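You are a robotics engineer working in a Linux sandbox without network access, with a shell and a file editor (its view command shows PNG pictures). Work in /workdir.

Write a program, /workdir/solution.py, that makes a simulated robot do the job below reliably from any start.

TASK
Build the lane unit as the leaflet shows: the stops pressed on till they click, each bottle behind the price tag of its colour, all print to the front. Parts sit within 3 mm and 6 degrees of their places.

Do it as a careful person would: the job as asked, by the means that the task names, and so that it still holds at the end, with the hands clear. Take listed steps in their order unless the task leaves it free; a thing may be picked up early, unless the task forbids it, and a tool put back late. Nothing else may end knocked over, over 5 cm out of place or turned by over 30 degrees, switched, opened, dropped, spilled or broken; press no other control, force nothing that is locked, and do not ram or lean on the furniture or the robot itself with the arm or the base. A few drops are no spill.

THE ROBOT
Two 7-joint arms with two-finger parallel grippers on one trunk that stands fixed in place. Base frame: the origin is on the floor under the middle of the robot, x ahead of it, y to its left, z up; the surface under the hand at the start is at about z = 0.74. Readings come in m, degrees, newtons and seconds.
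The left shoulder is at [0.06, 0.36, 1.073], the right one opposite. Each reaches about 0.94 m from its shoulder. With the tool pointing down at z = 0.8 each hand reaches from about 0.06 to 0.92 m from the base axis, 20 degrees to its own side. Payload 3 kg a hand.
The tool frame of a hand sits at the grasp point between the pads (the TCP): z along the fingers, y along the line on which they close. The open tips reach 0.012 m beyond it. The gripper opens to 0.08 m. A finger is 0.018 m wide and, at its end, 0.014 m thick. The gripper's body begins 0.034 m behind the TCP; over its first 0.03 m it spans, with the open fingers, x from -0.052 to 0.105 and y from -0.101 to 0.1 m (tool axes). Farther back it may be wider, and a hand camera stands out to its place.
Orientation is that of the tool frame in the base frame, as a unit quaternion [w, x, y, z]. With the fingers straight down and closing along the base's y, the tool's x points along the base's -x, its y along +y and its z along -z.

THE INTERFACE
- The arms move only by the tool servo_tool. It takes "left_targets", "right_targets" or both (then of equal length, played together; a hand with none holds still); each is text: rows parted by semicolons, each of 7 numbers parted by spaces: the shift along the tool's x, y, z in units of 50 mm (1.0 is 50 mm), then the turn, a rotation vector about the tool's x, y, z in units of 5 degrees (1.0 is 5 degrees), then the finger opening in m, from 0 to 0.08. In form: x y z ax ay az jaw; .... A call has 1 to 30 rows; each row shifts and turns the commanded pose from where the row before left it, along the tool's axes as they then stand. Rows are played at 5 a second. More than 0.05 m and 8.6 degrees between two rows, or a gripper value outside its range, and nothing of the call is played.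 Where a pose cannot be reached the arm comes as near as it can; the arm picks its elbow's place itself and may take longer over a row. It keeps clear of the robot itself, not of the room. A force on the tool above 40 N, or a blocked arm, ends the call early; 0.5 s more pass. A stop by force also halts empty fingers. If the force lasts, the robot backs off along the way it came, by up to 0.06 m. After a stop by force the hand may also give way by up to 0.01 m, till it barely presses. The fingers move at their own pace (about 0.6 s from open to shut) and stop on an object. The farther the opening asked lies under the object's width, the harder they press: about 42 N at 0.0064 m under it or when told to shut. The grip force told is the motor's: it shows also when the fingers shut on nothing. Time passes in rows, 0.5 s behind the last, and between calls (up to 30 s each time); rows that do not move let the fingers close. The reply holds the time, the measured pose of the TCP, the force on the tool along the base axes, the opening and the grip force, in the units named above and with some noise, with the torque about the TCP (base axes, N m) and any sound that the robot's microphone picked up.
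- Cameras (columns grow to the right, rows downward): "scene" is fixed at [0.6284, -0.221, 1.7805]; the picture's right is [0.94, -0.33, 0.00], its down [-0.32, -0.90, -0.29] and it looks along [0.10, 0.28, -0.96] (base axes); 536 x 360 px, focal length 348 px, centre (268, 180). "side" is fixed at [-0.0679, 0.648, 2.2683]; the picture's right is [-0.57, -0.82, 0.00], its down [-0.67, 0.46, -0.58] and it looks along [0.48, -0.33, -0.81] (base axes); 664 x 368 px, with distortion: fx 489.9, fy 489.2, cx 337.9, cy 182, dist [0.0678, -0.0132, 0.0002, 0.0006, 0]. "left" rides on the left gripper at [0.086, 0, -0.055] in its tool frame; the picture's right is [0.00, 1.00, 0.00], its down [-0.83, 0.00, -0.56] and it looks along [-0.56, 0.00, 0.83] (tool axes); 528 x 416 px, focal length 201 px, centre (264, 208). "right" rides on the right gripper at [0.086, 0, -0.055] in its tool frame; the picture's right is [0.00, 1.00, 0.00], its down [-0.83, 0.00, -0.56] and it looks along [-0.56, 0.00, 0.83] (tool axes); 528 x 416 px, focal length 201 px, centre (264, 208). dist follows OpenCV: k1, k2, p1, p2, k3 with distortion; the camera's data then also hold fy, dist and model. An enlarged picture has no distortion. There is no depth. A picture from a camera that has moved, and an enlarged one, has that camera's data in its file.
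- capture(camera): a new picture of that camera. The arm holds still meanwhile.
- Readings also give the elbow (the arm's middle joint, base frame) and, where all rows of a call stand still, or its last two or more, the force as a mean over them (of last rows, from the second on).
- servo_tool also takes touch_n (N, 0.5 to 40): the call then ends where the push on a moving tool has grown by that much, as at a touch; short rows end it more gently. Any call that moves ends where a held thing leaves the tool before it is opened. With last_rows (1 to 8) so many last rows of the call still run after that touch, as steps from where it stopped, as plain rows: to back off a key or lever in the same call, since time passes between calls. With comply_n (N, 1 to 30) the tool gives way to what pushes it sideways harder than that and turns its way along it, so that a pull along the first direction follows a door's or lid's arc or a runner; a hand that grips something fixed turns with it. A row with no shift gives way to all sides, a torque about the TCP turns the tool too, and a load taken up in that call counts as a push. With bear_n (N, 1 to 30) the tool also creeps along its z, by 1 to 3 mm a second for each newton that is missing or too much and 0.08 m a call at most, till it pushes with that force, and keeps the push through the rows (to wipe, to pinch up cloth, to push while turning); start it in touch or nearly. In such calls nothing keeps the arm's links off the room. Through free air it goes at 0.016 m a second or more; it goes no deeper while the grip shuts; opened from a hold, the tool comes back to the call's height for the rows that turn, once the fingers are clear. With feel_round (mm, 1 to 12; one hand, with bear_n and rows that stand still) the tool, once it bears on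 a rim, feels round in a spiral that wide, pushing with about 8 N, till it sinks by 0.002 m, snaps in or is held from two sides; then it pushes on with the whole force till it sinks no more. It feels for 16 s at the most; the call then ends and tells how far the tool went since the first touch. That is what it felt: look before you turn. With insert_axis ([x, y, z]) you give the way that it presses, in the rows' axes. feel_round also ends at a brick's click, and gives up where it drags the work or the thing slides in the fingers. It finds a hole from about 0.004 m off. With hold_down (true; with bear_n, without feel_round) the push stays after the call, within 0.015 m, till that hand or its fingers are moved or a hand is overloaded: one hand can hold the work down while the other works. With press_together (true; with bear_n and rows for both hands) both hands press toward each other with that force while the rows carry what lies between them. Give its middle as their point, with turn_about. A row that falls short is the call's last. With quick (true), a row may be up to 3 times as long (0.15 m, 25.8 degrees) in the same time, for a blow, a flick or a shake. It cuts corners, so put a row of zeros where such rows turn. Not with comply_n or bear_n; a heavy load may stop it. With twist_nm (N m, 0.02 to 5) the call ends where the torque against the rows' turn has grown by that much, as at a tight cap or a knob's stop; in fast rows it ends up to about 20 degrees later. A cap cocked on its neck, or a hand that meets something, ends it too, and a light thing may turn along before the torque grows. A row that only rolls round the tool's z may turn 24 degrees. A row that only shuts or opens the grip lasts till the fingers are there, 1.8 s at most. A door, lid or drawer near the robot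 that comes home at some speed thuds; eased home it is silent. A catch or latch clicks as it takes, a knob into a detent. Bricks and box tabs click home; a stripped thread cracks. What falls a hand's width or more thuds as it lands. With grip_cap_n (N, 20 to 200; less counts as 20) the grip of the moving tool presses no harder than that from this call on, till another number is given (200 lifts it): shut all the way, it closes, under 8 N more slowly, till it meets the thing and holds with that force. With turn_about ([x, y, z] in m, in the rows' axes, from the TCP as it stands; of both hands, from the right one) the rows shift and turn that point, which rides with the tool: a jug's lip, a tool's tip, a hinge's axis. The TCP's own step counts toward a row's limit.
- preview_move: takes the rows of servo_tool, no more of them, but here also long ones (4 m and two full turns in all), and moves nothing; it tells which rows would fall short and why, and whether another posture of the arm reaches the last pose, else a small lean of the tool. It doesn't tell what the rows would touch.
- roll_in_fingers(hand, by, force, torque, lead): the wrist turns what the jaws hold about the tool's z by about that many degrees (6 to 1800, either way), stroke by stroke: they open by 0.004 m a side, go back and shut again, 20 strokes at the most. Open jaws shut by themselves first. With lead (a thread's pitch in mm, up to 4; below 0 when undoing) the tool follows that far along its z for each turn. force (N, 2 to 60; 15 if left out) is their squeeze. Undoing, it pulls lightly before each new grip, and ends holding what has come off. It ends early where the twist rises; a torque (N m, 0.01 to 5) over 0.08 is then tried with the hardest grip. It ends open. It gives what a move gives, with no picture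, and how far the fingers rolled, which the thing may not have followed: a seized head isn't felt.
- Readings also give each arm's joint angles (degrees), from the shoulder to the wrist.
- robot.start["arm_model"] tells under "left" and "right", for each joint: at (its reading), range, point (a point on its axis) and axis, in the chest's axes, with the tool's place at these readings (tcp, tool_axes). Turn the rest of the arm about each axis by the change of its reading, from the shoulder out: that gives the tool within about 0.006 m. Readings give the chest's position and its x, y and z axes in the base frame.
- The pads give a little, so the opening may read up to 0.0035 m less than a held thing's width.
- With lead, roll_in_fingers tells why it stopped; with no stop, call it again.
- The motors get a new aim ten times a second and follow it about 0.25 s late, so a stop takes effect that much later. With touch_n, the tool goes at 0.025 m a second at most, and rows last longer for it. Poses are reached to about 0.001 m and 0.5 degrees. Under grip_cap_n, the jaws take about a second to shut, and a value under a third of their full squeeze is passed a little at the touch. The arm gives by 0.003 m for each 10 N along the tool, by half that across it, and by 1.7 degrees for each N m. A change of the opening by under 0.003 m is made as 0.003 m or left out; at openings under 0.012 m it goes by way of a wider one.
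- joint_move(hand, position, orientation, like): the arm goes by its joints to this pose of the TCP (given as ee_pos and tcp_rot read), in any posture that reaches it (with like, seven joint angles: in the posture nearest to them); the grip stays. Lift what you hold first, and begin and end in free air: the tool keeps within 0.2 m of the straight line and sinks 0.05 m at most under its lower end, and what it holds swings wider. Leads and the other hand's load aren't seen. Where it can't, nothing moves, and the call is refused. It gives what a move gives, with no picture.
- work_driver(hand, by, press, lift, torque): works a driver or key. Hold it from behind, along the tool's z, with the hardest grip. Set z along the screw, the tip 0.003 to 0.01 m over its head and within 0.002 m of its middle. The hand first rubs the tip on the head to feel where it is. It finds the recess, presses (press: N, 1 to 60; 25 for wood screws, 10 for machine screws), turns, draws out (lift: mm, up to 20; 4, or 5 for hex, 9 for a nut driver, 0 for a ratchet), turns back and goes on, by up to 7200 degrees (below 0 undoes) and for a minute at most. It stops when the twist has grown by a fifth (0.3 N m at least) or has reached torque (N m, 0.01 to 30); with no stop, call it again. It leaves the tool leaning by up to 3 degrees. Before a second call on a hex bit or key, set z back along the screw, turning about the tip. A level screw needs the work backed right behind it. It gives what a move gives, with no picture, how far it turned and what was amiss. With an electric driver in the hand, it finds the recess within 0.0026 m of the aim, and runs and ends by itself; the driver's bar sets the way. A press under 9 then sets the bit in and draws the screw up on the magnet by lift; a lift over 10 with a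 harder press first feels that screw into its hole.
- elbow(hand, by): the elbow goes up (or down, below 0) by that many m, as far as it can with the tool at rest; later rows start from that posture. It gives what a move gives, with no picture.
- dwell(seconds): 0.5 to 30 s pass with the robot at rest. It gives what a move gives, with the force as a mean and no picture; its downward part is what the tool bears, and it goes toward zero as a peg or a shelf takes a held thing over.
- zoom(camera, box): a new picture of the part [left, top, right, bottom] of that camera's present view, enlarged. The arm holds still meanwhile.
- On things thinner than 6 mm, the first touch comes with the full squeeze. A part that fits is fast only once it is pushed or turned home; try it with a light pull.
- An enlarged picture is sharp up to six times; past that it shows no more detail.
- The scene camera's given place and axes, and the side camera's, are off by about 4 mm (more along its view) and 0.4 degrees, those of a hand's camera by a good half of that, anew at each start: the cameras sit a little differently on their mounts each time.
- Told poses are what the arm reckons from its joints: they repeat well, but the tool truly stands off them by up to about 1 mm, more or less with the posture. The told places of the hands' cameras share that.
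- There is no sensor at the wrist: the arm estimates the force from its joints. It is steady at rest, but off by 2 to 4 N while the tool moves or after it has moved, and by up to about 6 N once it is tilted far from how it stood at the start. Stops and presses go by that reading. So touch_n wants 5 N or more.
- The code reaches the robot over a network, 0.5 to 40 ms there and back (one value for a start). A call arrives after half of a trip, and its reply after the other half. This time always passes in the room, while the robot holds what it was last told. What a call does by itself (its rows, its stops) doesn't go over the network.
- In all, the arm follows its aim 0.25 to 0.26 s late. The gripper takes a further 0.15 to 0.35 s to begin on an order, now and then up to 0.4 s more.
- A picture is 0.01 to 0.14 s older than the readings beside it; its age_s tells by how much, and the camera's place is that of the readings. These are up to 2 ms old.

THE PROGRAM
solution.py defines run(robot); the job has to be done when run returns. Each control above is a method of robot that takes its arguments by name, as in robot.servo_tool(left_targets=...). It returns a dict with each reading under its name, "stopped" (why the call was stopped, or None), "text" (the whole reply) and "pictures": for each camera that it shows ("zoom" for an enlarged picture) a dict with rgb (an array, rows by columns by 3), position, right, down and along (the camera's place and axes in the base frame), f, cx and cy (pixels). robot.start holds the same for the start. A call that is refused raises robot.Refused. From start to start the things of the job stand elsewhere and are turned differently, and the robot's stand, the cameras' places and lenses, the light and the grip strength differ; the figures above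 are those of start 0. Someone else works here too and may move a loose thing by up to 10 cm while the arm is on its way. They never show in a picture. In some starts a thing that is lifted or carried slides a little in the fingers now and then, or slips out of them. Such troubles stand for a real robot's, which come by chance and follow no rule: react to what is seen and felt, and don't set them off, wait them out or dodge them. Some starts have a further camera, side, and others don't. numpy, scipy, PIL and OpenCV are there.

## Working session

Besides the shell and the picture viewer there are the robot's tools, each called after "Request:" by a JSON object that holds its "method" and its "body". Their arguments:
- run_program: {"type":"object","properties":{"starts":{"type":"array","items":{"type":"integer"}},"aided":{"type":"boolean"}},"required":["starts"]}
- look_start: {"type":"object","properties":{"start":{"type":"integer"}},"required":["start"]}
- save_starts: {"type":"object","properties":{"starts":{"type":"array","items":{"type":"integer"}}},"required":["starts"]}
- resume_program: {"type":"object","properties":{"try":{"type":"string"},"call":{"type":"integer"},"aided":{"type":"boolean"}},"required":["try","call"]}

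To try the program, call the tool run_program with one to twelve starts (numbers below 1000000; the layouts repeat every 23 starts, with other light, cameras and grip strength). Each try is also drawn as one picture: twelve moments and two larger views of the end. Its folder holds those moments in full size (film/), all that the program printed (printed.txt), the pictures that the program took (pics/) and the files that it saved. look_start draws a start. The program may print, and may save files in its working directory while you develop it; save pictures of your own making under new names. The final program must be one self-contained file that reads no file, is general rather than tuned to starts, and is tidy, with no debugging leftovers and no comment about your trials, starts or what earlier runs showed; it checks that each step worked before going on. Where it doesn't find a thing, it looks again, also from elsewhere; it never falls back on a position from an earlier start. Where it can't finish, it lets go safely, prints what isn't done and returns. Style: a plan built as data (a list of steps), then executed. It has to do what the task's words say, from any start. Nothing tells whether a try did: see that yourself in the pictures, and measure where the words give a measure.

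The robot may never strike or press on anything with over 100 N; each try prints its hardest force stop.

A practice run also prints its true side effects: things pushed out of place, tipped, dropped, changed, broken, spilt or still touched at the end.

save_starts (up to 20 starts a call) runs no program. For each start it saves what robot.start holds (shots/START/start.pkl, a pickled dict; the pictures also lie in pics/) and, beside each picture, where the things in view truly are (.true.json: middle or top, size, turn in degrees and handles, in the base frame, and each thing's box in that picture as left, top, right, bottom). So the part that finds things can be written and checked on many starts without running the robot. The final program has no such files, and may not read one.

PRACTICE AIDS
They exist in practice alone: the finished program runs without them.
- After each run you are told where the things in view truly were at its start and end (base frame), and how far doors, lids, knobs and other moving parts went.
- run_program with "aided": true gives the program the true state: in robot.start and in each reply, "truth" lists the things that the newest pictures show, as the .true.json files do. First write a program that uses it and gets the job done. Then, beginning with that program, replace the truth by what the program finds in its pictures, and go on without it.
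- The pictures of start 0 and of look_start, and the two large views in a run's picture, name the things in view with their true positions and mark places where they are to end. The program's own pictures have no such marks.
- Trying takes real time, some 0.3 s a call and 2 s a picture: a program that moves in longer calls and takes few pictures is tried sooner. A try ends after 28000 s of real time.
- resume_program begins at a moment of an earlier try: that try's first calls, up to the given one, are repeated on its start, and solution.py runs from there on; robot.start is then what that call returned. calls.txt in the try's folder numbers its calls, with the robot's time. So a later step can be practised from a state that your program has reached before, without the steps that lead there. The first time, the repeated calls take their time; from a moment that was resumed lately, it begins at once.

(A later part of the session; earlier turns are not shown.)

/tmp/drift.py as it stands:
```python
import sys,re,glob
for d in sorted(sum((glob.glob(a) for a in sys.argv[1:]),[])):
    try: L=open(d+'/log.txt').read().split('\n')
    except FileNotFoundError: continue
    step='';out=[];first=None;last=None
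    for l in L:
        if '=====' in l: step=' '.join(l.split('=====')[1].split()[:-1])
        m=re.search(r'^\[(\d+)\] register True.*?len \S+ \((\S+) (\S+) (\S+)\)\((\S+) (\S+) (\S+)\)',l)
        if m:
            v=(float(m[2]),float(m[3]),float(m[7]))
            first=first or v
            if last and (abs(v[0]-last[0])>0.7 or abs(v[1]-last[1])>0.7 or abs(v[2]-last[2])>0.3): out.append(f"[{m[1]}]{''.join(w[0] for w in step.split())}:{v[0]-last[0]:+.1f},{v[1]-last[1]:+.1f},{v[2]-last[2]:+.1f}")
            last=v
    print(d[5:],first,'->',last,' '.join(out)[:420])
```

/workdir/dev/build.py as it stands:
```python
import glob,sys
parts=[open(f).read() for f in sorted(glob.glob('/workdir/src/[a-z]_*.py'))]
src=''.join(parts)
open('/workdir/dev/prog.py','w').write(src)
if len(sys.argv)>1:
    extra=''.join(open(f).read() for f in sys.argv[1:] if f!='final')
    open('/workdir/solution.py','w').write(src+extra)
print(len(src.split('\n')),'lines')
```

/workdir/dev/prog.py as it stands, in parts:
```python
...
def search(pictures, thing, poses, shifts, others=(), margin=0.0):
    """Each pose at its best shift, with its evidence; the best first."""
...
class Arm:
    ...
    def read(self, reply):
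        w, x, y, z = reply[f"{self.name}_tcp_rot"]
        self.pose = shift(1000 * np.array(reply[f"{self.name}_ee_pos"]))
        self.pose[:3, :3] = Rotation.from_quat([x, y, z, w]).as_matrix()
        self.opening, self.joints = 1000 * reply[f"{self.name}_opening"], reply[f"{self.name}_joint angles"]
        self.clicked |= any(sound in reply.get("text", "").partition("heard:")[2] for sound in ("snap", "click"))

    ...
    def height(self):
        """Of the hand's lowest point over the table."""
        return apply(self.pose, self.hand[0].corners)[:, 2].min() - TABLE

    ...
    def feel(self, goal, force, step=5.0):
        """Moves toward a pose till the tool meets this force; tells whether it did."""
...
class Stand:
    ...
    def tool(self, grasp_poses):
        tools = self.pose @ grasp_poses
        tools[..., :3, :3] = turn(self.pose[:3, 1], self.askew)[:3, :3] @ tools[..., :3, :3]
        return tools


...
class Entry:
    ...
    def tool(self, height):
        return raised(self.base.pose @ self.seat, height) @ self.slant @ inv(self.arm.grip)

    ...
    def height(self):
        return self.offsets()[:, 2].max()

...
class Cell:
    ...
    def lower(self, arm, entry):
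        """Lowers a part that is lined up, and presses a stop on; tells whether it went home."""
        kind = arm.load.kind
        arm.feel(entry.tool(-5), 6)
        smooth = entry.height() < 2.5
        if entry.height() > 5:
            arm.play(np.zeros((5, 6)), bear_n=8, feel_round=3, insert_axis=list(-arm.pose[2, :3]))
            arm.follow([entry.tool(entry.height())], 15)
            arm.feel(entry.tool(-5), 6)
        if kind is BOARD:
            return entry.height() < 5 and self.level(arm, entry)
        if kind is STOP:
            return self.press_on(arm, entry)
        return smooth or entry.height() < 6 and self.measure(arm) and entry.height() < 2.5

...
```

```bash
cd /workdir && sed -n 1,203p src/b_parts.py
```

```text
# ---------------------------------------------------------------- the kit
# Each part has its origin in the middle of its foot; x points to its back, y to its left.

TABLE = 740.0
FLOOR = 14.0                 # of the base, over the table
RACK_FLOOR = 6.0
LANES = {"left": 56.0, "middle": 0.0, "right": -56.0}
SLOTS = {"left": 84.0, "middle left": 28.0, "middle right": -28.0, "right": -84.0}


def pocket(x, y, depth, width, bottom, top, wall=3):
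    x0, x1, y0, y1 = x - depth / 2, x + depth / 2, y - width / 2, y + width / 2
    return [box(*sides, bottom, top, 0.55) for sides in (
        (x0 - wall, x0, y0 - wall, y1 + wall), (x1, x1 + wall, y0 - wall, y1 + wall),
        (x0, x1, y0 - wall, y0), (x0, x1, y1, y1 + wall))]


def base_shape():
    solids = [box(-70, 70, -95, 95, 0, 1.1), box(-79, 79, -105, 105, 1.1, FLOOR, 1.0),
              *pocket(-41, 0, 5, 181, FLOOR, 24), *pocket(67.5, 0, 5, 181, FLOOR, 30)]
    for y in LANES.values():
        solids += [*pocket(-67, y, 8, 45, FLOOR, 22), box(5.6, 15.6, y - 5, y + 5, FLOOR, 22.5, 1.7)]
    for y, side in product(SLOTS.values(), (-4, 4)):
        solids.append(box(-35.5, 62, y + side - 1.5, y + side + 1.5, FLOOR, 24, 0.55))
    return Shape(solids, spacing=5)


def label_borders(front, low, high):
    """The borders of a label that runs along these points of a front face, from right to left."""
    pieces = [(p, q, unit(np.cross(Z, q - p))) for p, q in zip(front, front[1:])]
    borders = [(p + z * Z, q + z * Z, face, inward) for p, q, face in pieces for z, inward in ((low, Z), (high, -Z))]
    for end, inner, face in (pieces[0], (pieces[-1][1], pieces[-1][0], pieces[-1][2])):
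        borders.append((end + low * Z, end + high * Z, face, unit(inner - end)))
    return borders


def bottle_shape():
    turns = (np.arange(24) + 0.5) * np.pi / 12
    ring = np.stack([np.cos(turns), np.sin(turns)], axis=1)
    oval = ring / np.sum(np.abs(ring) ** 2.8, axis=1, keepdims=True) ** (1 / 2.8) * [13, 19]
    body, cap = Solid(oval, 0, 82, radius=2.5, smooth=True), Solid(0.99 * oval, 82, 102, radius=2.5, smooth=True)
    front = [np.array([-13 * (1 - abs(y / 19) ** 2.8) ** (1 / 2.8), y, 0]) for y in np.linspace(-15, 15, 7)]
    neck = [(p, q, side, Z) for p, q, side, _, _ in body.edges[1::3]]
    return Shape([body, cap], label_borders(front, 23.6, 73.8) + neck)


@dataclass
class Grip:
    axis: np.ndarray         # along which the jaws close
    width: float
    points: list             # the best first
    depth: float = 0.0       # how far beyond the TCP the points lie
    spare: bool = False      # only for a part that has fallen


@dataclass(eq=False)
class Kind:
    shape: Shape
    contrast: tuple = (0, 0, 0)      # how it differs from its surroundings in lightness, red and blue
    grips: tuple = ()
    rests: tuple = ()        # turns from upright in which it may also come
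    twins: tuple = ()        # axes of the half turns that leave its outline as it is
    rack: float = 0.0        # depth of the holder in which it comes
    rim: float = 0.0         # height of the walls that it passes on the way into its place
    play: tuple = (3, 0.15, 3, 0.3, 4, 0.3)      # how far it may be off between the pads, in the tool's axes
    label: tuple = (0, 0, 0)         # half width, bottom and top of the print on its front
    cap: float = np.inf      # the height above which it has another colour

    def plain(self, turned=np.eye(4)):
        """Which points of the skin, turned so, have the part's own colour."""
        (points, normals), (half, low, high) = self.shape.skin, self.label
        _, y, z = apply(turned, points).T
        return (z < self.cap) & ~((normals @ turned[0, :3] < -0.5) & (np.abs(y) < half) & (z > low) & (z < high))

    @cached_property
    def holder(self):
        x, y, _ = self.shape.high
        floor = box(-x - 14, x + 14, -y - 22, y + 22, -RACK_FLOOR, 0)
        return Kind(Shape([floor, *pocket(0, 0, 2 * x + 1, 2 * y + 1, 0, self.rack, 4)], spacing=5))


BASE = Kind(base_shape(), (1, 0, 3))
LEAFLET = Kind(Shape([Solid([(0, 0), (0, 4), (268, 159), (268, 155)], -220, 220, axis=1)], spacing=8), (1, 0, 2))
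STOP = Kind(Shape([box(-15, -11, -17, 17, 0, 60, 0.6), box(-11, 15, -15, 15, 9, 19, 1.0),
                   *pocket(2, 0, 11, 15, 0, 9, 7.5)]), (-1, 0, 0),
            (Grip(Y, 34, [(-13, 0, 54), (-13, 0, 57)]), Grip(Y, 30, [(6, 0, 13), (10, 0, 15)]),
             *(Grip(Y, 34, [(-13, 0, z) for z in (44, 33, 22, 10)], depth, True) for depth in (0, 7)),
             Grip(X, 30, [(0, y, 11) for y in (0, 6, -6)], spare=True), Grip(X, 4, [(-13, 0, 50)], spare=True),
             Grip(Z, 60, [(-13, 0, 30)], 4, True)),
            rests=(turn(Y, -90),), rim=8.5, play=(3, 0.3, 3, 1, 4, 3))
DIVIDER = Kind(Shape([Solid([(0, -48), (0, 48), (48, 48), (48, -14), (22, -48)], -2, 2, axis=1, radius=0.5)]),
               (1, 0, 2),
               (Grip(Y, 4, [(x, 0, z) for x in (0, 12, 24, 36) for z in (38, 43)] + [(-29, 0, 28), (-33, 0, 26)]),
                Grip(Y, 4, [(38, 0, 24), (-36, 0, 12), (0, 0, 10), (36, 0, 10)], spare=True),
                Grip(Y, 4, [(-31, 0, 35), (-4, 0, 48), (38, 0, 48), (48, 0, 38)], 6, True),
                *(Grip(Z, 48, [(x, 0, 24) for x in (16, 36, -4)], depth, True) for depth in (7, 11.5))),
               rack=10, rim=16)
TAG = Kind(Shape([box(-3.5, 3.5, -22, 22, 0, 34, 1.0)],
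                 label_borders(np.outer([-19.6, 19.6], Y) - 3.5 * X, 10.4, 30.4)), (0, 0, 0),
           (Grip(X, 7, [(0, 0, 26), (0, 0, 29), (0, 0, 32)]), Grip(Y, 44, [(0, 0, 24), (0, 0, 28)]),
            Grip(X, 7, [(0, 0, 7), (0, 14, 17), (0, -14, 17)], spare=True), Grip(Z, 34, [(0, 0, 17)], 10, True),
            *(Grip(Y, 44, [(0, 0, 17)], depth, True) for depth in (10, 14))),
           twins=(X, Y, Z), rack=8, rim=8, play=(3, 0.2, 3, 0.5, 4, 1), label=(19, 10.5, 30))
FENCE = Kind(Shape([box(-2, 2, -90, 90, 0, 36, 0.5)]), (1, -2, 2),
             (Grip(X, 4, [(0, 0, 28), (0, 0, 31), (0, 0, 34), (0, -79, 31), (0, 79, 31)]),
              Grip(X, 4, [(0, y, z) for y in (40, -40, 78, -78) for z in (27, 10)], spare=True),
              *(Grip(Z, 36, [(0, y, 18) for y in (45, -45, 0, 75, -75)], depth, True) for depth in (7, 11.5))),
             twins=(X, Y, Z), rack=12, rim=10)
BOARD = Kind(Shape([box(-2, 2, -90, 90, 0, 150, 0.5)], spacing=5), (0, -1, 0),
             (Grip(X, 4, [(0, y, 136) for y in (0, 20, -20, 40, -40, 60, -60, 76, -76)]),
              Grip(X, 4, [(0, y, z) for y in (76, -76) for z in (100, 60, 14)] + [(0, 0, 14)], spare=True)),
             twins=(X, Y, Z), rack=24, rim=16, label=(76, 126, 142))
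BOTTLE = Kind(bottle_shape(), (0, 0, 0),
              tuple(Grip(axis, width, [(0, 0, z) for z in heights], depth, spare)
                    for axis, width in ((Y, 38), (X, 26))
                    for heights, depth, spare in (([90], 0, False), ([93], 7.5, False), ([93], 12.5, True),
                                                  ([70, 50, 30, 12], 4, True), ([70, 50, 30, 12], 9, True))),
              twins=(X, Y, Z), rim=60, play=(3, 0.5, 3, 2, 4, 6), label=(13, 25, 72), cap=82)

# Bounds on log lightness, log red/green and log blue/green, each against the table top.
COLOURS = {
    "table": ((-0.7, 0.6), (-0.1, 0.1), (-0.2, 0.07)),
    "slate": ((-1.0, 0.45), (-0.24, 0.02), (0.15, 0.8)),
    "black": ((-9.0, -0.5), (-0.4, 0.1), (0.02, 0.8)),
    "white": ((-0.2, 9.0), (-0.15, 0.08), (0.06, 0.35)),
    "pale blue": ((-0.7, 9.0), (-0.55, -0.15), (0.08, 0.7)),
    "teal": ((-9.0, 0.3), (-9.0, -0.45), (-0.15, 9.0)),
    "green": ((-9.0, 0.5), (-9.0, -0.28), (-9.0, -0.28)),
    "yellow": ((-3.0, 9.0), (-0.08, 0.38), (-9.0, -0.48)),
    "orange": ((-3.0, 9.0), (0.36, 9.0), (-9.0, -0.3)),
}


@dataclass(eq=False)
class Thing:
    kind: Kind
    colour: str
    pose: np.ndarray = None      # None while it is not known where it is
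    was: np.ndarray = None       # its last pose before it was lost
    seat: np.ndarray = None      # its pose on the base, once it is built in
    sunk: float = 0.0            # how much of its foot a rack hides
    faced: bool = False          # whether it is known which way round its print is

    @property
    def shape(self):
        return self.kind.shape

    @property
    def middle(self):
        return apply(self.pose, self.shape.middle)

    @property
    def corners(self):
        return apply(self.pose, self.shape.corners)

    @property
    def loose(self):
        return bool(self.kind.grips) and self.seat is None and not self.sunk

    @property
    def resting(self):
        """Whether it stands in its rack or lies flat on the table."""
        height = self.corners[:, 2].min() - TABLE
        return angle(self.pose, levelled(self.pose)) < 0.5 and min(abs(height), abs(height - RACK_FLOOR)) < 0.5

    def lose(self):
        self.was = self.was if self.pose is None else self.pose
        self.pose, self.seat, self.sunk, self.faced = None, None, 0.0, False


def bodies(things):
    return [(thing.shape, thing.pose) for thing in things]


# ---------------------------------------------------------------- the hand, in the tool frame

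@lru_cache(maxsize=None)
def hand_shape(opening):
    solids = [Solid([(-34, -18), (-34, 18), (-60, 22), (-60, -22)], -101, 101, axis=1),
              Solid([(-60, -22), (-60, 22), (-90, 32), (-110, 32), (-110, -32), (-90, -32)], -101, 101, axis=1),
              box(-52, -22, -22, 22, -86, -42), box(76, 108, -15, 15, -82, -47),
              Solid([(-100, 22), (-80, 22), (-62, 80), (-82, 90)], -10, 10, axis=1),
              Solid([(48 * np.cos(a), 48 * np.sin(a)) for a in np.arange(8) * np.pi / 4], -270, -110)]
    for side in (-1, 1):
        for outline, half in (([(0, 12), (14, 12), (15, -6), (0, -6)], 9),
                              ([(0, -6), (15, -6), (26, -24), (26, -34), (0, -34)], 10.5)):
            solids.append(Solid([(side * (opening / 2 + y), z) for y, z in outline], -half, half, axis=0))
    return Shape(solids, spacing=4)


def finger_lines(opening):
    """Points on the edges of pads and palm, with their directions and the side that is lighter."""
    lines = [(np.array([17, -40, -35.04]), np.array([17, 40, -35.04]), 0 * Z, 16)]
    for side, (start, end, light) in product((-1, 1), (
            ((8.96, 9.49, -4), (8.96, 9.49, 8), Y), ((7.5, 3, 11.02), (7.5, 8.5, 11.02), Z),
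            ((-8.75, 1.5, -5.23), (-8.75, 6.5, -5.23), -Z), ((-7, 8.02, -5.8), (7, 8.05, -5.8), Y))):
        mirror = np.array([1, side, 1])
        lines.append(((start + opening / 2 * Y) * mirror, (end + opening / 2 * Y) * mirror, light * mirror, 8))
    rows = [[*point, *unit(end - start), *light]
            for start, end, light, count in lines for point in np.linspace(start, end, count)]
    return np.split(np.array(rows), 3, axis=1)
```

```bash
cd /workdir && cat > /tmp/fr.py <<'E'
import sys,re,glob,collections
rows=[];n=collections.Counter()
for d in sorted(sum((glob.glob(a) for a in sys.argv[1:]),[])):
    try: L=open(d+'/log.txt').read().split('\n')
    except FileNotFoundError: continue
    step=''
    for i,l in enumerate(L):
        if '=====' in l: step=l.split('=====')[1].split()[-2]; n[step]+=1
        if "'feel_round'" in l:
            b=re.search(r'part on base \((\S+) (\S+) (\S+)\)',L[i-1])
            t0=re.search(r't=(\S+)',L[i-2]); t1=re.search(r't=(\S+)',l)
            w=re.search(r'first touch: \[(\S+), (\S+), (\S+)\]',l)
            a=next((re.search(r'part on base \((\S+) (\S+) (\S+)\)',x) for x in L[i:i+6] if 'felt' in x),None)
            why=l.split('hand): ')[-1][:14] if 'stopped' in l else '-'
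            rows.append((step,float(b[3])-14 if b else -99,d[5:].replace('start',''),l.split(']')[0][1:],round(float(t1[1])-float(t0[1])) if t0 else -1,[round(1000*float(w[k]),1) for k in (1,2,3)] if w else None,round(float(a[3])-14,1) if a else None,why))
print(dict(n))
for r in sorted(rows): print(r[0],f'{r[1]:.1f}',*r[2:])
E
python3 /tmp/fr.py 'runs/03[2-7]_*' 'runs/040_*' | cut -c1-90
```

```text
{'divider': 70, 'tag': 54, 'fence': 23, 'bottle': 62, 'board': 20, 'stop': 98}
divider 7.2 037_75 254 6 [1.1, 0.4, -0.1] -0.9 it sank and be
divider 7.6 037_76 253 5 [-1.1, 0.5, 0.0] 0.1 it sank and be
divider 7.7 037_80 193 5 [-1.2, 0.4, 0.0] -0.3 it sank and be
divider 7.8 037_72 199 4 [-1.2, 0.4, 0.1] 0.5 it sank and be
divider 7.8 037_81 313 7 [0.1, 0.8, -0.1] -0.1 it sank and be
divider 8.0 037_78 147 4 [-1.2, 1.1, 0.0] 0.0 it sank and be
divider 8.1 037_81 252 5 [-2.0, 0.5, 0.1] 0.7 it sank and be
divider 8.6 037_73 242 6 [-1.2, 0.6, 0.1] 1.0 it sank and be
divider 8.6 037_78 211 7 [-0.7, -0.8, 0.1] 0.5 it sank and be
divider 13.7 037_82 276 6 [-1.1, 0.7, 0.1] 0.5 it sank and be
divider 13.9 037_75 220 4 [0.0, 0.3, -13.6] -0.6 it sank and be
divider 13.9 037_82 245 6 [-1.1, 0.7, 0.0] 0.1 it sank and be
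divider 14.1 037_74 230 3 [-0.7, 0.7, -14.2] -0.4 it sank and be
divider 14.5 037_74 193 3 [-0.3, 0.0, -6.8] 0.0 it sank and be
divider 14.6 040_120 267 3 [-0.3, 0.6, -14.1] 0.4 it sank and be
fence 7.6 037_74 470 3 [-0.9, 0.1, -6.3] 0.2 it sank and be
fence 7.6 040_125 392 5 [-1.9, 0.1, 0.0] -0.4 it sank and be
stop 10.8 037_80 116 17 [-2.0, -0.3, -0.9] 10.5 -
stop 12.7 036_6 104 17 [1.5, 0.0, -1.1] 11.4 -
tag 5.1 037_73 312 8 [-0.3, -0.8, -0.1] 0.0 it sank and be
tag 5.5 037_75 323 5 [-0.5, -0.3, 0.0] 0.0 it sank and be
tag 5.5 037_76 306 11 [-1.0, 0.2, -0.1] 0.0 it sank and be
tag 5.7 037_73 277 7 [-1.1, -0.1, 0.0] 0.3 it sank and be
tag 5.8 037_72 306 12 [-0.9, -0.4, -0.2] 0.2 it sank and be
tag 5.8 037_81 443 17 [-1.0, -1.1, 0.0] -0.1 it sank and be
tag 5.8 040_122 289 2 [-0.2, 0.0, -5.9] -0.1 it sank and be
tag 5.9 040_125 288 17 [-1.4, -2.4, -0.5] -0.4 -
tag 6.0 037_76 352 6 [0.3, 0.5, 0.0] 0.0 it sank and be
tag 6.1 037_74 407 5 [-1.2, -0.8, 0.2] 0.2 it sank and be
tag 6.1 037_83 244 18 [-0.5, -1.0, -0.2] 0.2 -
tag 6.3 040_120 349 2 [-0.6, -0.3, -5.9] 0.5 it sank and be
tag 6.4 037_79 280 11 [-1.9, -1.9, -0.2] 0.0 it sank and be
tag 6.4 040_125 329 6 [0.7, 0.4, -0.1] 0.2 it sank and be
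tag 6.6 037_76 393 10 [-0.6, -0.7, 0.0] 0.0 it sank and be
tag 6.6 037_78 353 2 [-0.4, 0.0, -6.1] 0.0 it sank and be
tag 6.8 037_79 321 2 [-0.4, 0.2, -6.1] 0.7 it sank and be
tag 6.9 035_5 434 2 [0.0, 0.0, -6.0] 0.4 it sank and be
tag 6.9 037_83 282 3 [-0.7, -0.2, -5.7] 1.0 it sank and be
```

```bash
cd /workdir && python3 - <<'E'
p='src/g_cell.py'; s=open(p).read()
old='''        smooth = entry.height() < 2.5
        if entry.height() > 5:
'''
new='''        smooth = entry.height() < 2.5
        if 5 < entry.height() < kind.rim:        # it only brushed the rim; feeling round in there would drag the base
            arm.feel(entry.tool(-5), 6)
        if entry.height() > 5:
'''
assert s.count(old)==1
open(p,'w').write(s.replace(old,new))
E
python3 dev/build.py dev/hooks.py && awk 'length>120' dev/prog.py | wc -l
```

```text
2169 lines
0
```

Request:
{"method": "run_program", "body": {"starts": [125,76,79,145,143,131]}}

```text
start 125: the program ran to its end; ended at 764 s after 561 calls; force stops 0; side effects: none; picture: runs/041_start125/film.png
truly, at the start (base frame, m): lane divider middle [0.665, 0.387, 0.77], turned -90.0 degrees; lane divider middle [0.665, 0.342, 0.77], turned -90.0 degrees; lane divider middle [0.665, 0.297, 0.77], turned -90.0 degrees; lane divider middle [0.665, 0.252, 0.77], turned -90.0 degrees; front fence middle [0.802, 0.33, 0.764], turned -90.0 degrees; back board middle [0.868, 0.33, 0.821], turned -90.0 degrees; price tag middle [0.745, -0.31, 0.763], turned -90.0 degrees; small shampoo bottle middle [0.818, -0.266, 0.791], turned -45.0 degrees; price tag middle [0.745, -0.16, 0.763], turned -90.0 degrees; small conditioner bottle middle [0.905, -0.341, 0.791], turned 142.0 degrees; price tag middle [0.745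, -0.235, 0.763], turned -90.0 degrees; small conditioner bottle middle [0.817, -0.117, 0.791], turned 11.0 degrees; lane stop middle [0.605, -0.039, 0.77], turned -42.0 degrees; lane stop middle [0.659, -0.116, 0.77], turned -115.0 degrees; lane stop middle [0.599, -0.193, 0.77], turned -51.0 degrees; lane unit base middle [0.765, 0.05, 0.755], turned -90.0 degrees
truly, at the end (base frame, m): lane divider middle [0.778, 0.078, 0.778], turned -90.0 degrees; lane divider middle [0.778, 0.134, 0.778], turned -90.0 degrees; lane divider middle [0.778, -0.035, 0.778], turned -90.0 degrees; lane divider middle [0.778, 0.022, 0.778], turned -90.0 degrees; front fence middle [0.724, 0.05, 0.772], turned -90.0 degrees; back board middle [0.832, 0.049, 0.829], turned -90.0 degrees; price tag middle [0.698, 0.105, 0.771], turned -90.0 degrees; small shampoo bottle middle [0.745, 0.107, 0.805], turned -90.0 degrees; price tag middle [0.698, 0.05, 0.771], turned -90.0 degrees; small conditioner bottle middle [0.744, 0.05, 0.805], turned -90.0 degrees; price tag middle [0.698, -0.006, 0.771], turned -90.0 degrees; small conditioner bottle middle [0.744, -0.005, 0.805], turned -91.0 degrees; lane stop middle [0.774, -0.006, 0.784], turned -91.0 degrees; lane stop middle [0.774, 0.106, 0.784], turned -90.0 degrees; lane stop middle [0.774, 0.05, 0.784], turned -91.0 degrees
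The lane unit is built.

start 76: the program ran to its end; ended at 785 s after 573 calls; force stops 0; side effects: none; picture: runs/041_start76/film.png
truly, at the start (base frame, m): lane divider middle [0.665, 0.388, 0.77], turned -90.0 degrees; lane divider middle [0.665, 0.343, 0.77], turned -90.0 degrees; lane divider middle [0.665, 0.297, 0.77], turned -90.0 degrees; lane divider middle [0.665, 0.252, 0.77], turned -90.0 degrees; front fence middle [0.802, 0.33, 0.764], turned -90.0 degrees; back board middle [0.868, 0.33, 0.821], turned -90.0 degrees; price tag middle [0.745, -0.31, 0.763], turned -90.0 degrees; small shampoo bottle middle [0.859, -0.247, 0.791], turned -114.0 degrees; price tag middle [0.745, -0.16, 0.763], turned -90.0 degrees; small conditioner bottle middle [0.909, -0.341, 0.791], turned -132.0 degrees; price tag middle [0.745, -0.235, 0.763], turned -90.0 degrees; small conditioner bottle middle [0.903, -0.114, 0.791], turned -51.0 degrees; lane stop middle [0.623, -0.167, 0.77], turned -103.0 degrees; lane stop middle [0.656, -0.238, 0.77], turned -122.0 degrees; lane stop middle [0.63, -0.317, 0.755], turned 35.0 degrees; lane unit base middle [0.765, 0.05, 0.755], turned -90.0 degrees
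truly, at the end (base frame, m): lane divider middle [0.777, 0.077, 0.778], turned -90.0 degrees; lane divider middle [0.778, 0.133, 0.778], turned -90.0 degrees; lane divider middle [0.777, -0.035, 0.778], turned -90.0 degrees; lane divider middle [0.778, 0.021, 0.778], turned -90.0 degrees; front fence middle [0.723, 0.05, 0.772], turned -90.0 degrees; back board middle [0.832, 0.049, 0.829], turned -90.0 degrees; price tag middle [0.698, 0.105, 0.771], turned -90.0 degrees; small shampoo bottle middle [0.744, 0.105, 0.805], turned -90.0 degrees; price tag middle [0.698, 0.05, 0.771], turned -91.0 degrees; small conditioner bottle middle [0.745, 0.049, 0.805], turned -90.0 degrees; price tag middle [0.697, -0.006, 0.771], turned -90.0 degrees; small conditioner bottle middle [0.743, -0.007, 0.805], turned -92.0 degrees; lane stop middle [0.773, -0.007, 0.784], turned -91.0 degrees; lane stop middle [0.773, 0.049, 0.784], turned -91.0 degrees; lane stop middle [0.773, 0.105, 0.784], turned -91.0 degrees
The lane unit is built.

start 79: the program ran to its end; ended at 925 s after 646 calls; force stops 0; side effects: none; picture: runs/041_start79/film.png
truly, at the start (base frame, m): lane divider middle [0.665, 0.387, 0.77], turned -90.0 degrees; lane divider middle [0.665, 0.342, 0.77], turned -90.0 degrees; lane divider middle [0.665, 0.297, 0.77], turned -90.0 degrees; lane divider middle [0.665, 0.252, 0.77], turned -90.0 degrees; front fence middle [0.802, 0.33, 0.764], turned -90.0 degrees; back board middle [0.868, 0.33, 0.821], turned -90.0 degrees; price tag middle [0.745, -0.31, 0.763], turned -90.0 degrees; small shampoo bottle middle [0.818, -0.266, 0.791], turned -45.0 degrees; price tag middle [0.745, -0.16, 0.763], turned -90.0 degrees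; small conditioner bottle middle [0.905, -0.341, 0.791], turned 142.0 degrees; price tag middle [0.745, -0.235, 0.763], turned -90.0 degrees; small conditioner bottle middle [0.817, -0.117, 0.791], turned 11.0 degrees; lane stop middle [0.605, -0.039, 0.77], turned -42.0 degrees; lane stop middle [0.659, -0.116, 0.77], turned -115.0 degrees; lane stop middle [0.599, -0.193, 0.77], turned -51.0 degrees; lane unit base middle [0.765, 0.05, 0.755], turned -90.0 degrees
truly, at the end (base frame, m): lane divider middle [0.778, 0.077, 0.778], turned -90.0 degrees; lane divider middle [0.778, 0.133, 0.778], turned -90.0 degrees; lane divider middle [0.778, -0.034, 0.778], turned -90.0 degrees; lane divider middle [0.778, 0.021, 0.778], turned -90.0 degrees; front fence middle [0.724, 0.05, 0.772], turned -90.0 degrees; back board middle [0.832, 0.049, 0.829], turned -90.0 degrees; price tag middle [0.698, 0.106, 0.771], turned -90.0 degrees; small shampoo bottle middle [0.744, 0.105, 0.805], turned -90.0 degrees; price tag middle [0.698, 0.049, 0.771], turned -90.0 degrees; small conditioner bottle middle [0.745, 0.05, 0.805], turned -90.0 degrees; price tag middle [0.698, -0.006, 0.771], turned -90.0 degrees; small conditioner bottle middle [0.744, -0.007, 0.805], turned -92.0 degrees; lane stop middle [0.773, -0.006, 0.784], turned -91.0 degrees; lane stop middle [0.774, 0.105, 0.784], turned -90.0 degrees; lane stop middle [0.773, 0.05, 0.784], turned -91.0 degrees
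right divider: the part does not sit in its place
orange bottle: the part slipped out of the fingers
The lane unit is built.

start 145: the program ran to its end; ended at 786 s after 569 calls; force stops 0; side effects: none; picture: runs/041_start145/film.png
truly, at the start (base frame, m): lane divider middle [0.665, 0.388, 0.77], turned -90.0 degrees; lane divider middle [0.665, 0.343, 0.77], turned -90.0 degrees; lane divider middle [0.665, 0.297, 0.77], turned -90.0 degrees; lane divider middle [0.665, 0.252, 0.77], turned -90.0 degrees; front fence middle [0.802, 0.33, 0.764], turned -90.0 degrees; back board middle [0.868, 0.33, 0.821], turned -90.0 degrees; price tag middle [0.745, -0.31, 0.763], turned -90.0 degrees; small shampoo bottle middle [0.859, -0.247, 0.791], turned -114.0 degrees; price tag middle [0.745, -0.16, 0.763], turned -90.0 degrees; small conditioner bottle middle [0.909, -0.341, 0.791], turned -132.0 degrees; price tag middle [0.745, -0.235, 0.763], turned -90.0 degrees; small conditioner bottle middle [0.903, -0.114, 0.791], turned -51.0 degrees; lane stop middle [0.623, -0.167, 0.77], turned -103.0 degrees; lane stop middle [0.656, -0.238, 0.77], turned -122.0 degrees; lane stop middle [0.63, -0.317, 0.755], turned 35.0 degrees; lane unit base middle [0.765, 0.05, 0.755], turned -90.0 degrees
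truly, at the end (base frame, m): lane divider middle [0.778, 0.078, 0.778], turned -90.0 degrees; lane divider middle [0.778, 0.134, 0.778], turned -90.0 degrees; lane divider middle [0.778, -0.034, 0.778], turned -90.0 degrees; lane divider middle [0.778, 0.022, 0.778], turned -90.0 degrees; front fence middle [0.723, 0.05, 0.772], turned -90.0 degrees; back board middle [0.832, 0.05, 0.829], turned -90.0 degrees; price tag middle [0.698, 0.106, 0.771], turned -90.0 degrees; small shampoo bottle middle [0.744, 0.107, 0.805], turned -90.0 degrees; price tag middle [0.698, 0.05, 0.771], turned -90.0 degrees; small conditioner bottle middle [0.744, 0.05, 0.805], turned -90.0 degrees; price tag middle [0.698, -0.006, 0.771], turned -90.0 degrees; small conditioner bottle middle [0.745, -0.005, 0.805], turned -91.0 degrees; lane stop middle [0.774, -0.006, 0.784], turned -91.0 degrees; lane stop middle [0.774, 0.05, 0.784], turned -91.0 degrees; lane stop middle [0.774, 0.106, 0.784], turned -90.0 degrees
middle right divider: the part does not sit in its place
The lane unit is built.

start 143: the program ran to its end; ended at 886 s after 619 calls; force stops 0; side effects: none; picture: runs/041_start143/film.png
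truly, at the start (base frame, m): lane divider middle [0.665, 0.388, 0.77], turned -90.0 degrees; lane divider middle [0.665, 0.343, 0.77], turned -90.0 degrees; lane divider middle [0.665, 0.297, 0.77], turned -90.0 degrees; lane divider middle [0.665, 0.252, 0.77], turned -90.0 degrees; front fence middle [0.802, 0.33, 0.764], turned -90.0 degrees; back board middle [0.868, 0.33, 0.821], turned -90.0 degrees; price tag middle [0.745, -0.31, 0.763], turned -90.0 degrees; small shampoo bottle middle [0.797, -0.238, 0.791], turned -72.0 degrees; price tag middle [0.745, -0.16, 0.763], turned -90.0 degrees; small conditioner bottle middle [0.867, -0.284, 0.791], turned -126.0 degrees; price tag middle [0.745, -0.235, 0.763], turned -90.0 degrees; small conditioner bottle middle [0.824, -0.146, 0.791], turned -55.0 degrees; lane stop middle [0.615, -0.031, 0.755], turned -95.0 degrees; lane stop middle [0.635, -0.192, 0.755], turned 154.0 degrees; lane stop middle [0.583, -0.273, 0.77], turned -77.0 degrees
truly, at the end (base frame, m): lane divider middle [0.778, 0.078, 0.778], turned -90.0 degrees; lane divider middle [0.778, 0.134, 0.778], turned -90.0 degrees; lane divider middle [0.778, -0.034, 0.778], turned -90.0 degrees; lane divider middle [0.777, 0.022, 0.778], turned -90.0 degrees; front fence middle [0.724, 0.051, 0.772], turned -90.0 degrees; back board middle [0.832, 0.05, 0.829], turned -90.0 degrees; price tag middle [0.698, 0.106, 0.771], turned -90.0 degrees; small shampoo bottle middle [0.744, 0.106, 0.805], turned -90.0 degrees; price tag middle [0.698, 0.05, 0.771], turned -90.0 degrees; small conditioner bottle middle [0.744, 0.051, 0.805], turned -90.0 degrees; price tag middle [0.698, -0.005, 0.771], turned -90.0 degrees; small conditioner bottle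 middle [0.745, -0.005, 0.805], turned -91.0 degrees; lane stop middle [0.773, 0.106, 0.784], turned -89.0 degrees; lane stop middle [0.773, 0.05, 0.784], turned -90.0 degrees; lane stop middle [0.773, -0.006, 0.784], turned -90.0 degrees
The lane unit is built.

start 131: the program ran to its end; ended at 841 s after 591 calls; force stops 0; side effects: none; picture: runs/041_start131/film.png
truly, at the start (base frame, m): lane divider middle [0.665, 0.387, 0.77], turned -90.0 degrees; lane divider middle [0.665, 0.342, 0.77], turned -90.0 degrees; lane divider middle [0.665, 0.297, 0.77], turned -90.0 degrees; lane divider middle [0.665, 0.252, 0.77], turned -90.0 degrees; front fence middle [0.802, 0.33, 0.764], turned -90.0 degrees; back board middle [0.868, 0.33, 0.821], turned -90.0 degrees; price tag middle [0.745, -0.31, 0.763], turned -90.0 degrees; small shampoo bottle middle [0.84, -0.219, 0.791], turned -110.0 degrees; price tag middle [0.745, -0.16, 0.763], turned -90.0 degrees; small conditioner bottle middle [0.865, -0.286, 0.791], turned -114.0 degrees; price tag middle [0.745, -0.235, 0.763], turned -90.0 degrees; small conditioner bottle middle [0.83, -0.093, 0.791], turned -82.0 degrees; lane stop middle [0.651, -0.12, 0.755], turned -69.0 degrees; lane stop middle [0.608, -0.19, 0.77], turned -93.0 degrees; lane stop middle [0.646, -0.337, 0.755], turned 118.0 degrees; lane unit base middle [0.765, 0.05, 0.755], turned -90.0 degrees
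truly, at the end (base frame, m): lane divider middle [0.778, 0.077, 0.778], turned -90.0 degrees; lane divider middle [0.778, 0.134, 0.778], turned -90.0 degrees; lane divider middle [0.778, -0.034, 0.778], turned -90.0 degrees; lane divider middle [0.778, 0.022, 0.778], turned -90.0 degrees; front fence middle [0.724, 0.05, 0.772], turned -90.0 degrees; back board middle [0.832, 0.049, 0.829], turned -90.0 degrees; price tag middle [0.698, 0.105, 0.771], turned -90.0 degrees; small shampoo bottle middle [0.745, 0.105, 0.805], turned -91.0 degrees; price tag middle [0.698, 0.05, 0.771], turned -90.0 degrees; small conditioner bottle middle [0.745, 0.05, 0.805], turned -90.0 degrees; price tag middle [0.698, -0.006, 0.771], turned -90.0 degrees; small conditioner bottle middle [0.743, -0.007, 0.805], turned -91.0 degrees; lane stop middle [0.774, 0.05, 0.784], turned -90.0 degrees; lane stop middle [0.774, -0.006, 0.784], turned -91.0 degrees; lane stop middle [0.773, 0.106, 0.784], turned -90.0 degrees
left stop: the part slipped out of the fingers
The lane unit is built.
```

```bash
cd /workdir && python3 dev/build.py final && python3 /tmp/fr.py 'runs/041_*'; python3 /tmp/drift.py 'runs/041_*' | cut -c1-200; for s in 79 145; do echo "--- $s"; n=$(grep -n "TROUBLE the part does not sit" runs/041_start$s/log.txt | head -1 | cut -d: -f1); sed -n "$((n-12)),$((n+8))p" runs/041_start$s/log.txt | sed -E "s/ j \([^)]*\)//; s/\{'touch_n': ([0-9]+)\}/T\1/" | cut -c1-190; grep -A3 "TROUBLE the part does not sit" runs/041_start$s/log.txt >/dev/null; ls runs/041_start$s | grep "o.*sits"; done
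```

```text
2169 lines
{'stop': 19, 'divider': 26, 'tag': 18, 'fence': 6, 'bottle': 19, 'board': 6}
divider 7.4 041_76 251 18 [-0.8, 0.4, -0.3] -0.5 -
fence 8.4 041_143 461 5 [-1.8, 0.1, 0.0] -0.1 it sank and be
tag 5.2 041_131 386 5 [-1.1, -1.1, 0.2] -0.3 it sank and be
tag 6.7 041_79 358 4 [-0.5, 0.5, -6.4] 0.4 it sank and be
041_start125 (764.7, 49.8, 0.1) -> (765.0, 50.0, 0.0) [66]ls:-0.5,+0.8,+0.0 [107]ms:+0.1,-0.8,-0.1 [125]ld:-0.5,+0.9,+0.1 [196]mrd:+0.0,-0.8,+0.1 [212]rd:+0.0,+0.8,-0.1 [254]ot:+1.4,+0.4,+0.3 [258]ot:
041_start131 (764.6, 49.7, -0.0) -> (764.7, 48.7, 0.1) [305]rd:+0.0,-1.0,+0.0 [323]ot:-0.3,+1.4,+0.1 [345]gt:+0.2,-0.7,+0.0 [492]gb:+0.3,-1.0,+0.0 [589]bb:+0.1,-1.3,+0.0
041_start143 (764.1, 50.1, 0.0) -> (764.8, 50.4, 0.1) [309]ot:+2.3,+0.5,+0.4 [313]ot:-2.0,-0.6,-0.3 [353]gt:+0.1,-0.2,-0.3 [357]gt:+0.1,+0.4,+0.4 [488]ob:-1.2,+0.2,-0.1 [522]gb:+0.4,-0.9,+0.0 [532]gb:
041_start145 (764.8, 50.2, -0.1) -> (765.2, 50.7, -0.1) [402]ff:+0.0,+1.5,-0.1 [426]gb:-0.7,-1.4,-0.1 [525]bb:-0.1,+1.8,+0.2 [567]bb:-0.1,-1.3,+0.0
041_start76 (765.1, 50.0, -0.1) -> (764.7, 49.4, -0.4) [256]rd:-0.4,-0.4,-0.4 [397]ff:-0.2,+0.9,+0.0 [431]gb:+0.1,-1.3,-0.1 [518]bb:-0.9,+0.4,+0.0
041_start79 (764.7, 49.3, -0.1) -> (764.3, 48.6, -0.2) [123]ld:-1.1,+0.6,+0.0 [267]rd:-0.8,-0.1,-0.1 [286]ot:+0.9,+0.7,+0.1 [403]ff:-0.4,+1.4,-0.1 [437]gb:-0.1,-1.2,+0.0 [595]bb:-1.4,+1.2,+0.1 [644]bb
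--- 79
[213]   felt False part on base (12.0 -85.2 32.8)(-0.3 0.0 0.2) from (14.0 -82.9 39.6)(0.1 -0.2 0.2)
[214]     l t=287.3 1  (789.1 -34.6 816.4) F (0.8 -0.7 -0.2) op 4.0 
[215]     l t=288.1 1  (789.0 -34.6 815.4) F (-0.2 -0.2 -0.1) op 4.0 
[216]     l t=289.0 1  (788.0 -34.1 816.2) F (0.0 0.7 -0.5) op 4.0 
[217]     l t=289.7 1  (789.0 -34.9 816.4) F (-0.3 0.8 0.1) op 4.0 
[218]     l t=290.4 1  (788.2 -34.4 816.5) F (0.0 0.6 0.9) op 4.0 
[219]     l t=292.1 5 T6 (789.0 -34.4 796.7) F (0.1 2.2 -0.5) op 4.0 stopped in row 5 (left hand): TOUCH
[219]   felt True part on base (13.4 -83.9 13.7)(-0.2 0.2 0.0) from (13.0 -83.8 33.4)(-0.0 -0.2 -0.1)
[220]     l t=293.5 1  (788.6 -35.3 796.7) F (0.0 0.3 -0.4) op 12.0 
[221]     l t=295.2 6  (788.4 -35.0 867.1) F (1.5 1.1 -0.6) op 12.0 
[223] register True sup 0.62 e 0.60 len 12.3 (764.7 49.5 739.3)(-0.0 0.0 -0.4) ['(1.03 -0.26 -1.66 -0.17 -0.09 0.07)'] 
[223] sits divider/white False sup 0.44 e 0.45 len 6.6 -> sup 0.85 e 0.94 len 7.1 (14.1 -84.3 13.4)(-3.5 0.1 -0.2) 
[223] TROUBLE the part does not sit in its place
[223] ===== right divider 512s
[223] ROUTE divider/white right 13 (12 0 43) w4 lean30 r642 q(-28 29 48) -> lean30 r641 q(-28 29 48) final 1s
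[225]     l t=303.6 21  (598.6 450.3 1031.0) F (0.8 -0.2 0.8) op 12.0 
[227]     r t=307.3 13  (790.5 -35.0 869.6) F (2.3 0.7 0.6) op 24.4 
[228] check divider/white sup 0.98 e 0.98 len 3.1 moved (-0.2 -0.4 0.5)(0.3 -0.3 0.2) 
[229]     r t=308.8 2  (790.3 -35.3 842.6) F (1.9 1.3 0.6) op 24.4 
[230]     r t=309.5 1  (789.0 -35.1 841.0) F (0.9 1.4 2.6) op 24.4 
[231]     r t=310.2 1  (790.2 -35.3 841.2) F (0.6 1.1 1.5) op 24.4 
o223_sits.jpg
o620_sits.jpg
--- 145
[188]   felt False part on base (12.9 -27.5 40.2)(0.0 -0.0 0.1) from (13.9 -28.0 64.4)(-0.0 -0.0 -0.1)
[191] register True sup 0.68 e 0.69 len 13.0 (765.0 50.8 740.4)(0.1 -0.0 -0.0) ['(-0.76 0.56 -0.06 0.04 0.08 -0.08)'] 
[191] in_hand divider/white sup 0.80 e 0.89 len 6.5 slid (0.0 0.1 -0.5)(0.4 -0.0 0.1) on base (12.6 -28.0 40.9)(-0.1 -0.1 -0.1) 
[192]     l t=292.2 1  (790.8 22.3 823.7) F (-1.6 -0.1 1.1) op 4.1 
[193]     l t=293.1 2 T8 (790.2 22.4 815.9) F (-1.5 -0.7 1.4) op 4.1 
[193]   felt False part on base (13.1 -27.9 33.0)(0.4 0.0 -0.0) from (13.8 -28.5 40.8)(-0.3 -0.1 0.0)
[194]     l t=294.9 5 T6 (790.6 22.9 796.9) F (-0.3 0.0 1.7) op 4.1 stopped in row 5 (left hand): TOUCH
[194]   felt True part on base (13.5 -27.8 14.0)(-0.1 0.0 0.0) from (13.1 -27.9 33.0)(0.4 0.0 -0.0)
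[195]     l t=296.3 1  (790.6 22.9 796.9) F (0.1 0.0 1.5) op 12.1 
[196]     l t=298.0 6  (789.8 23.1 865.6) F (1.1 -0.3 1.9) op 12.1 
[198] register True sup 0.68 e 0.68 len 14.7 (765.2 50.5 740.3)(0.1 0.0 -0.0) ['(-0.77 0.33 0.14 0.06 0.09 -0.05)'] 
[198] sits divider/white False sup 0.16 e 0.09 len 6.4 -> sup 0.87 e 0.92 len 7.9 (13.6 -27.7 14.4)(3.8 0.4 0.2) 
[198] TROUBLE the part does not sit in its place
[198] ===== right divider 506s
[198] ROUTE divider/white left 12 (12 0 43) w4 lean20 r482 q(9 13 14) -> lean20 r692 q(13 50 37) final 0s
[200]     r t=302.9 5  (607.9 -235.5 1003.2) F (-0.9 0.6 0.6) op 38.9 
[202]     l t=305.6 10  (677.2 300.0 870.5) F (0.0 -0.2 1.9) op 24.0 
[203] check divider/white sup 0.94 e 0.89 len 4.1 moved (0.8 -0.8 0.0)(0.0 -0.0 -0.1) 
[204]     l t=306.9 3  (677.9 297.8 833.7) F (-2.3 1.3 2.7) op 24.0 
[205]     l t=309.2 9 T7 (678.8 298.3 789.0) F (-0.9 0.3 1.5) op 24.0 
[206]     l t=309.9 1  (678.5 298.4 788.6) F (-0.3 -0.3 1.3) op 24.0 
o198_sits.jpg
```

```bash
cd /workdir && cp solution.py dev/final_v2.py && diff dev/final_v1.py solution.py
```

```text
1973a1974,1975
>         if 5 < entry.height() < kind.rim:        # it only brushed the rim; feeling round in there would drag the base
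>             arm.feel(entry.tool(-5), 6)
```

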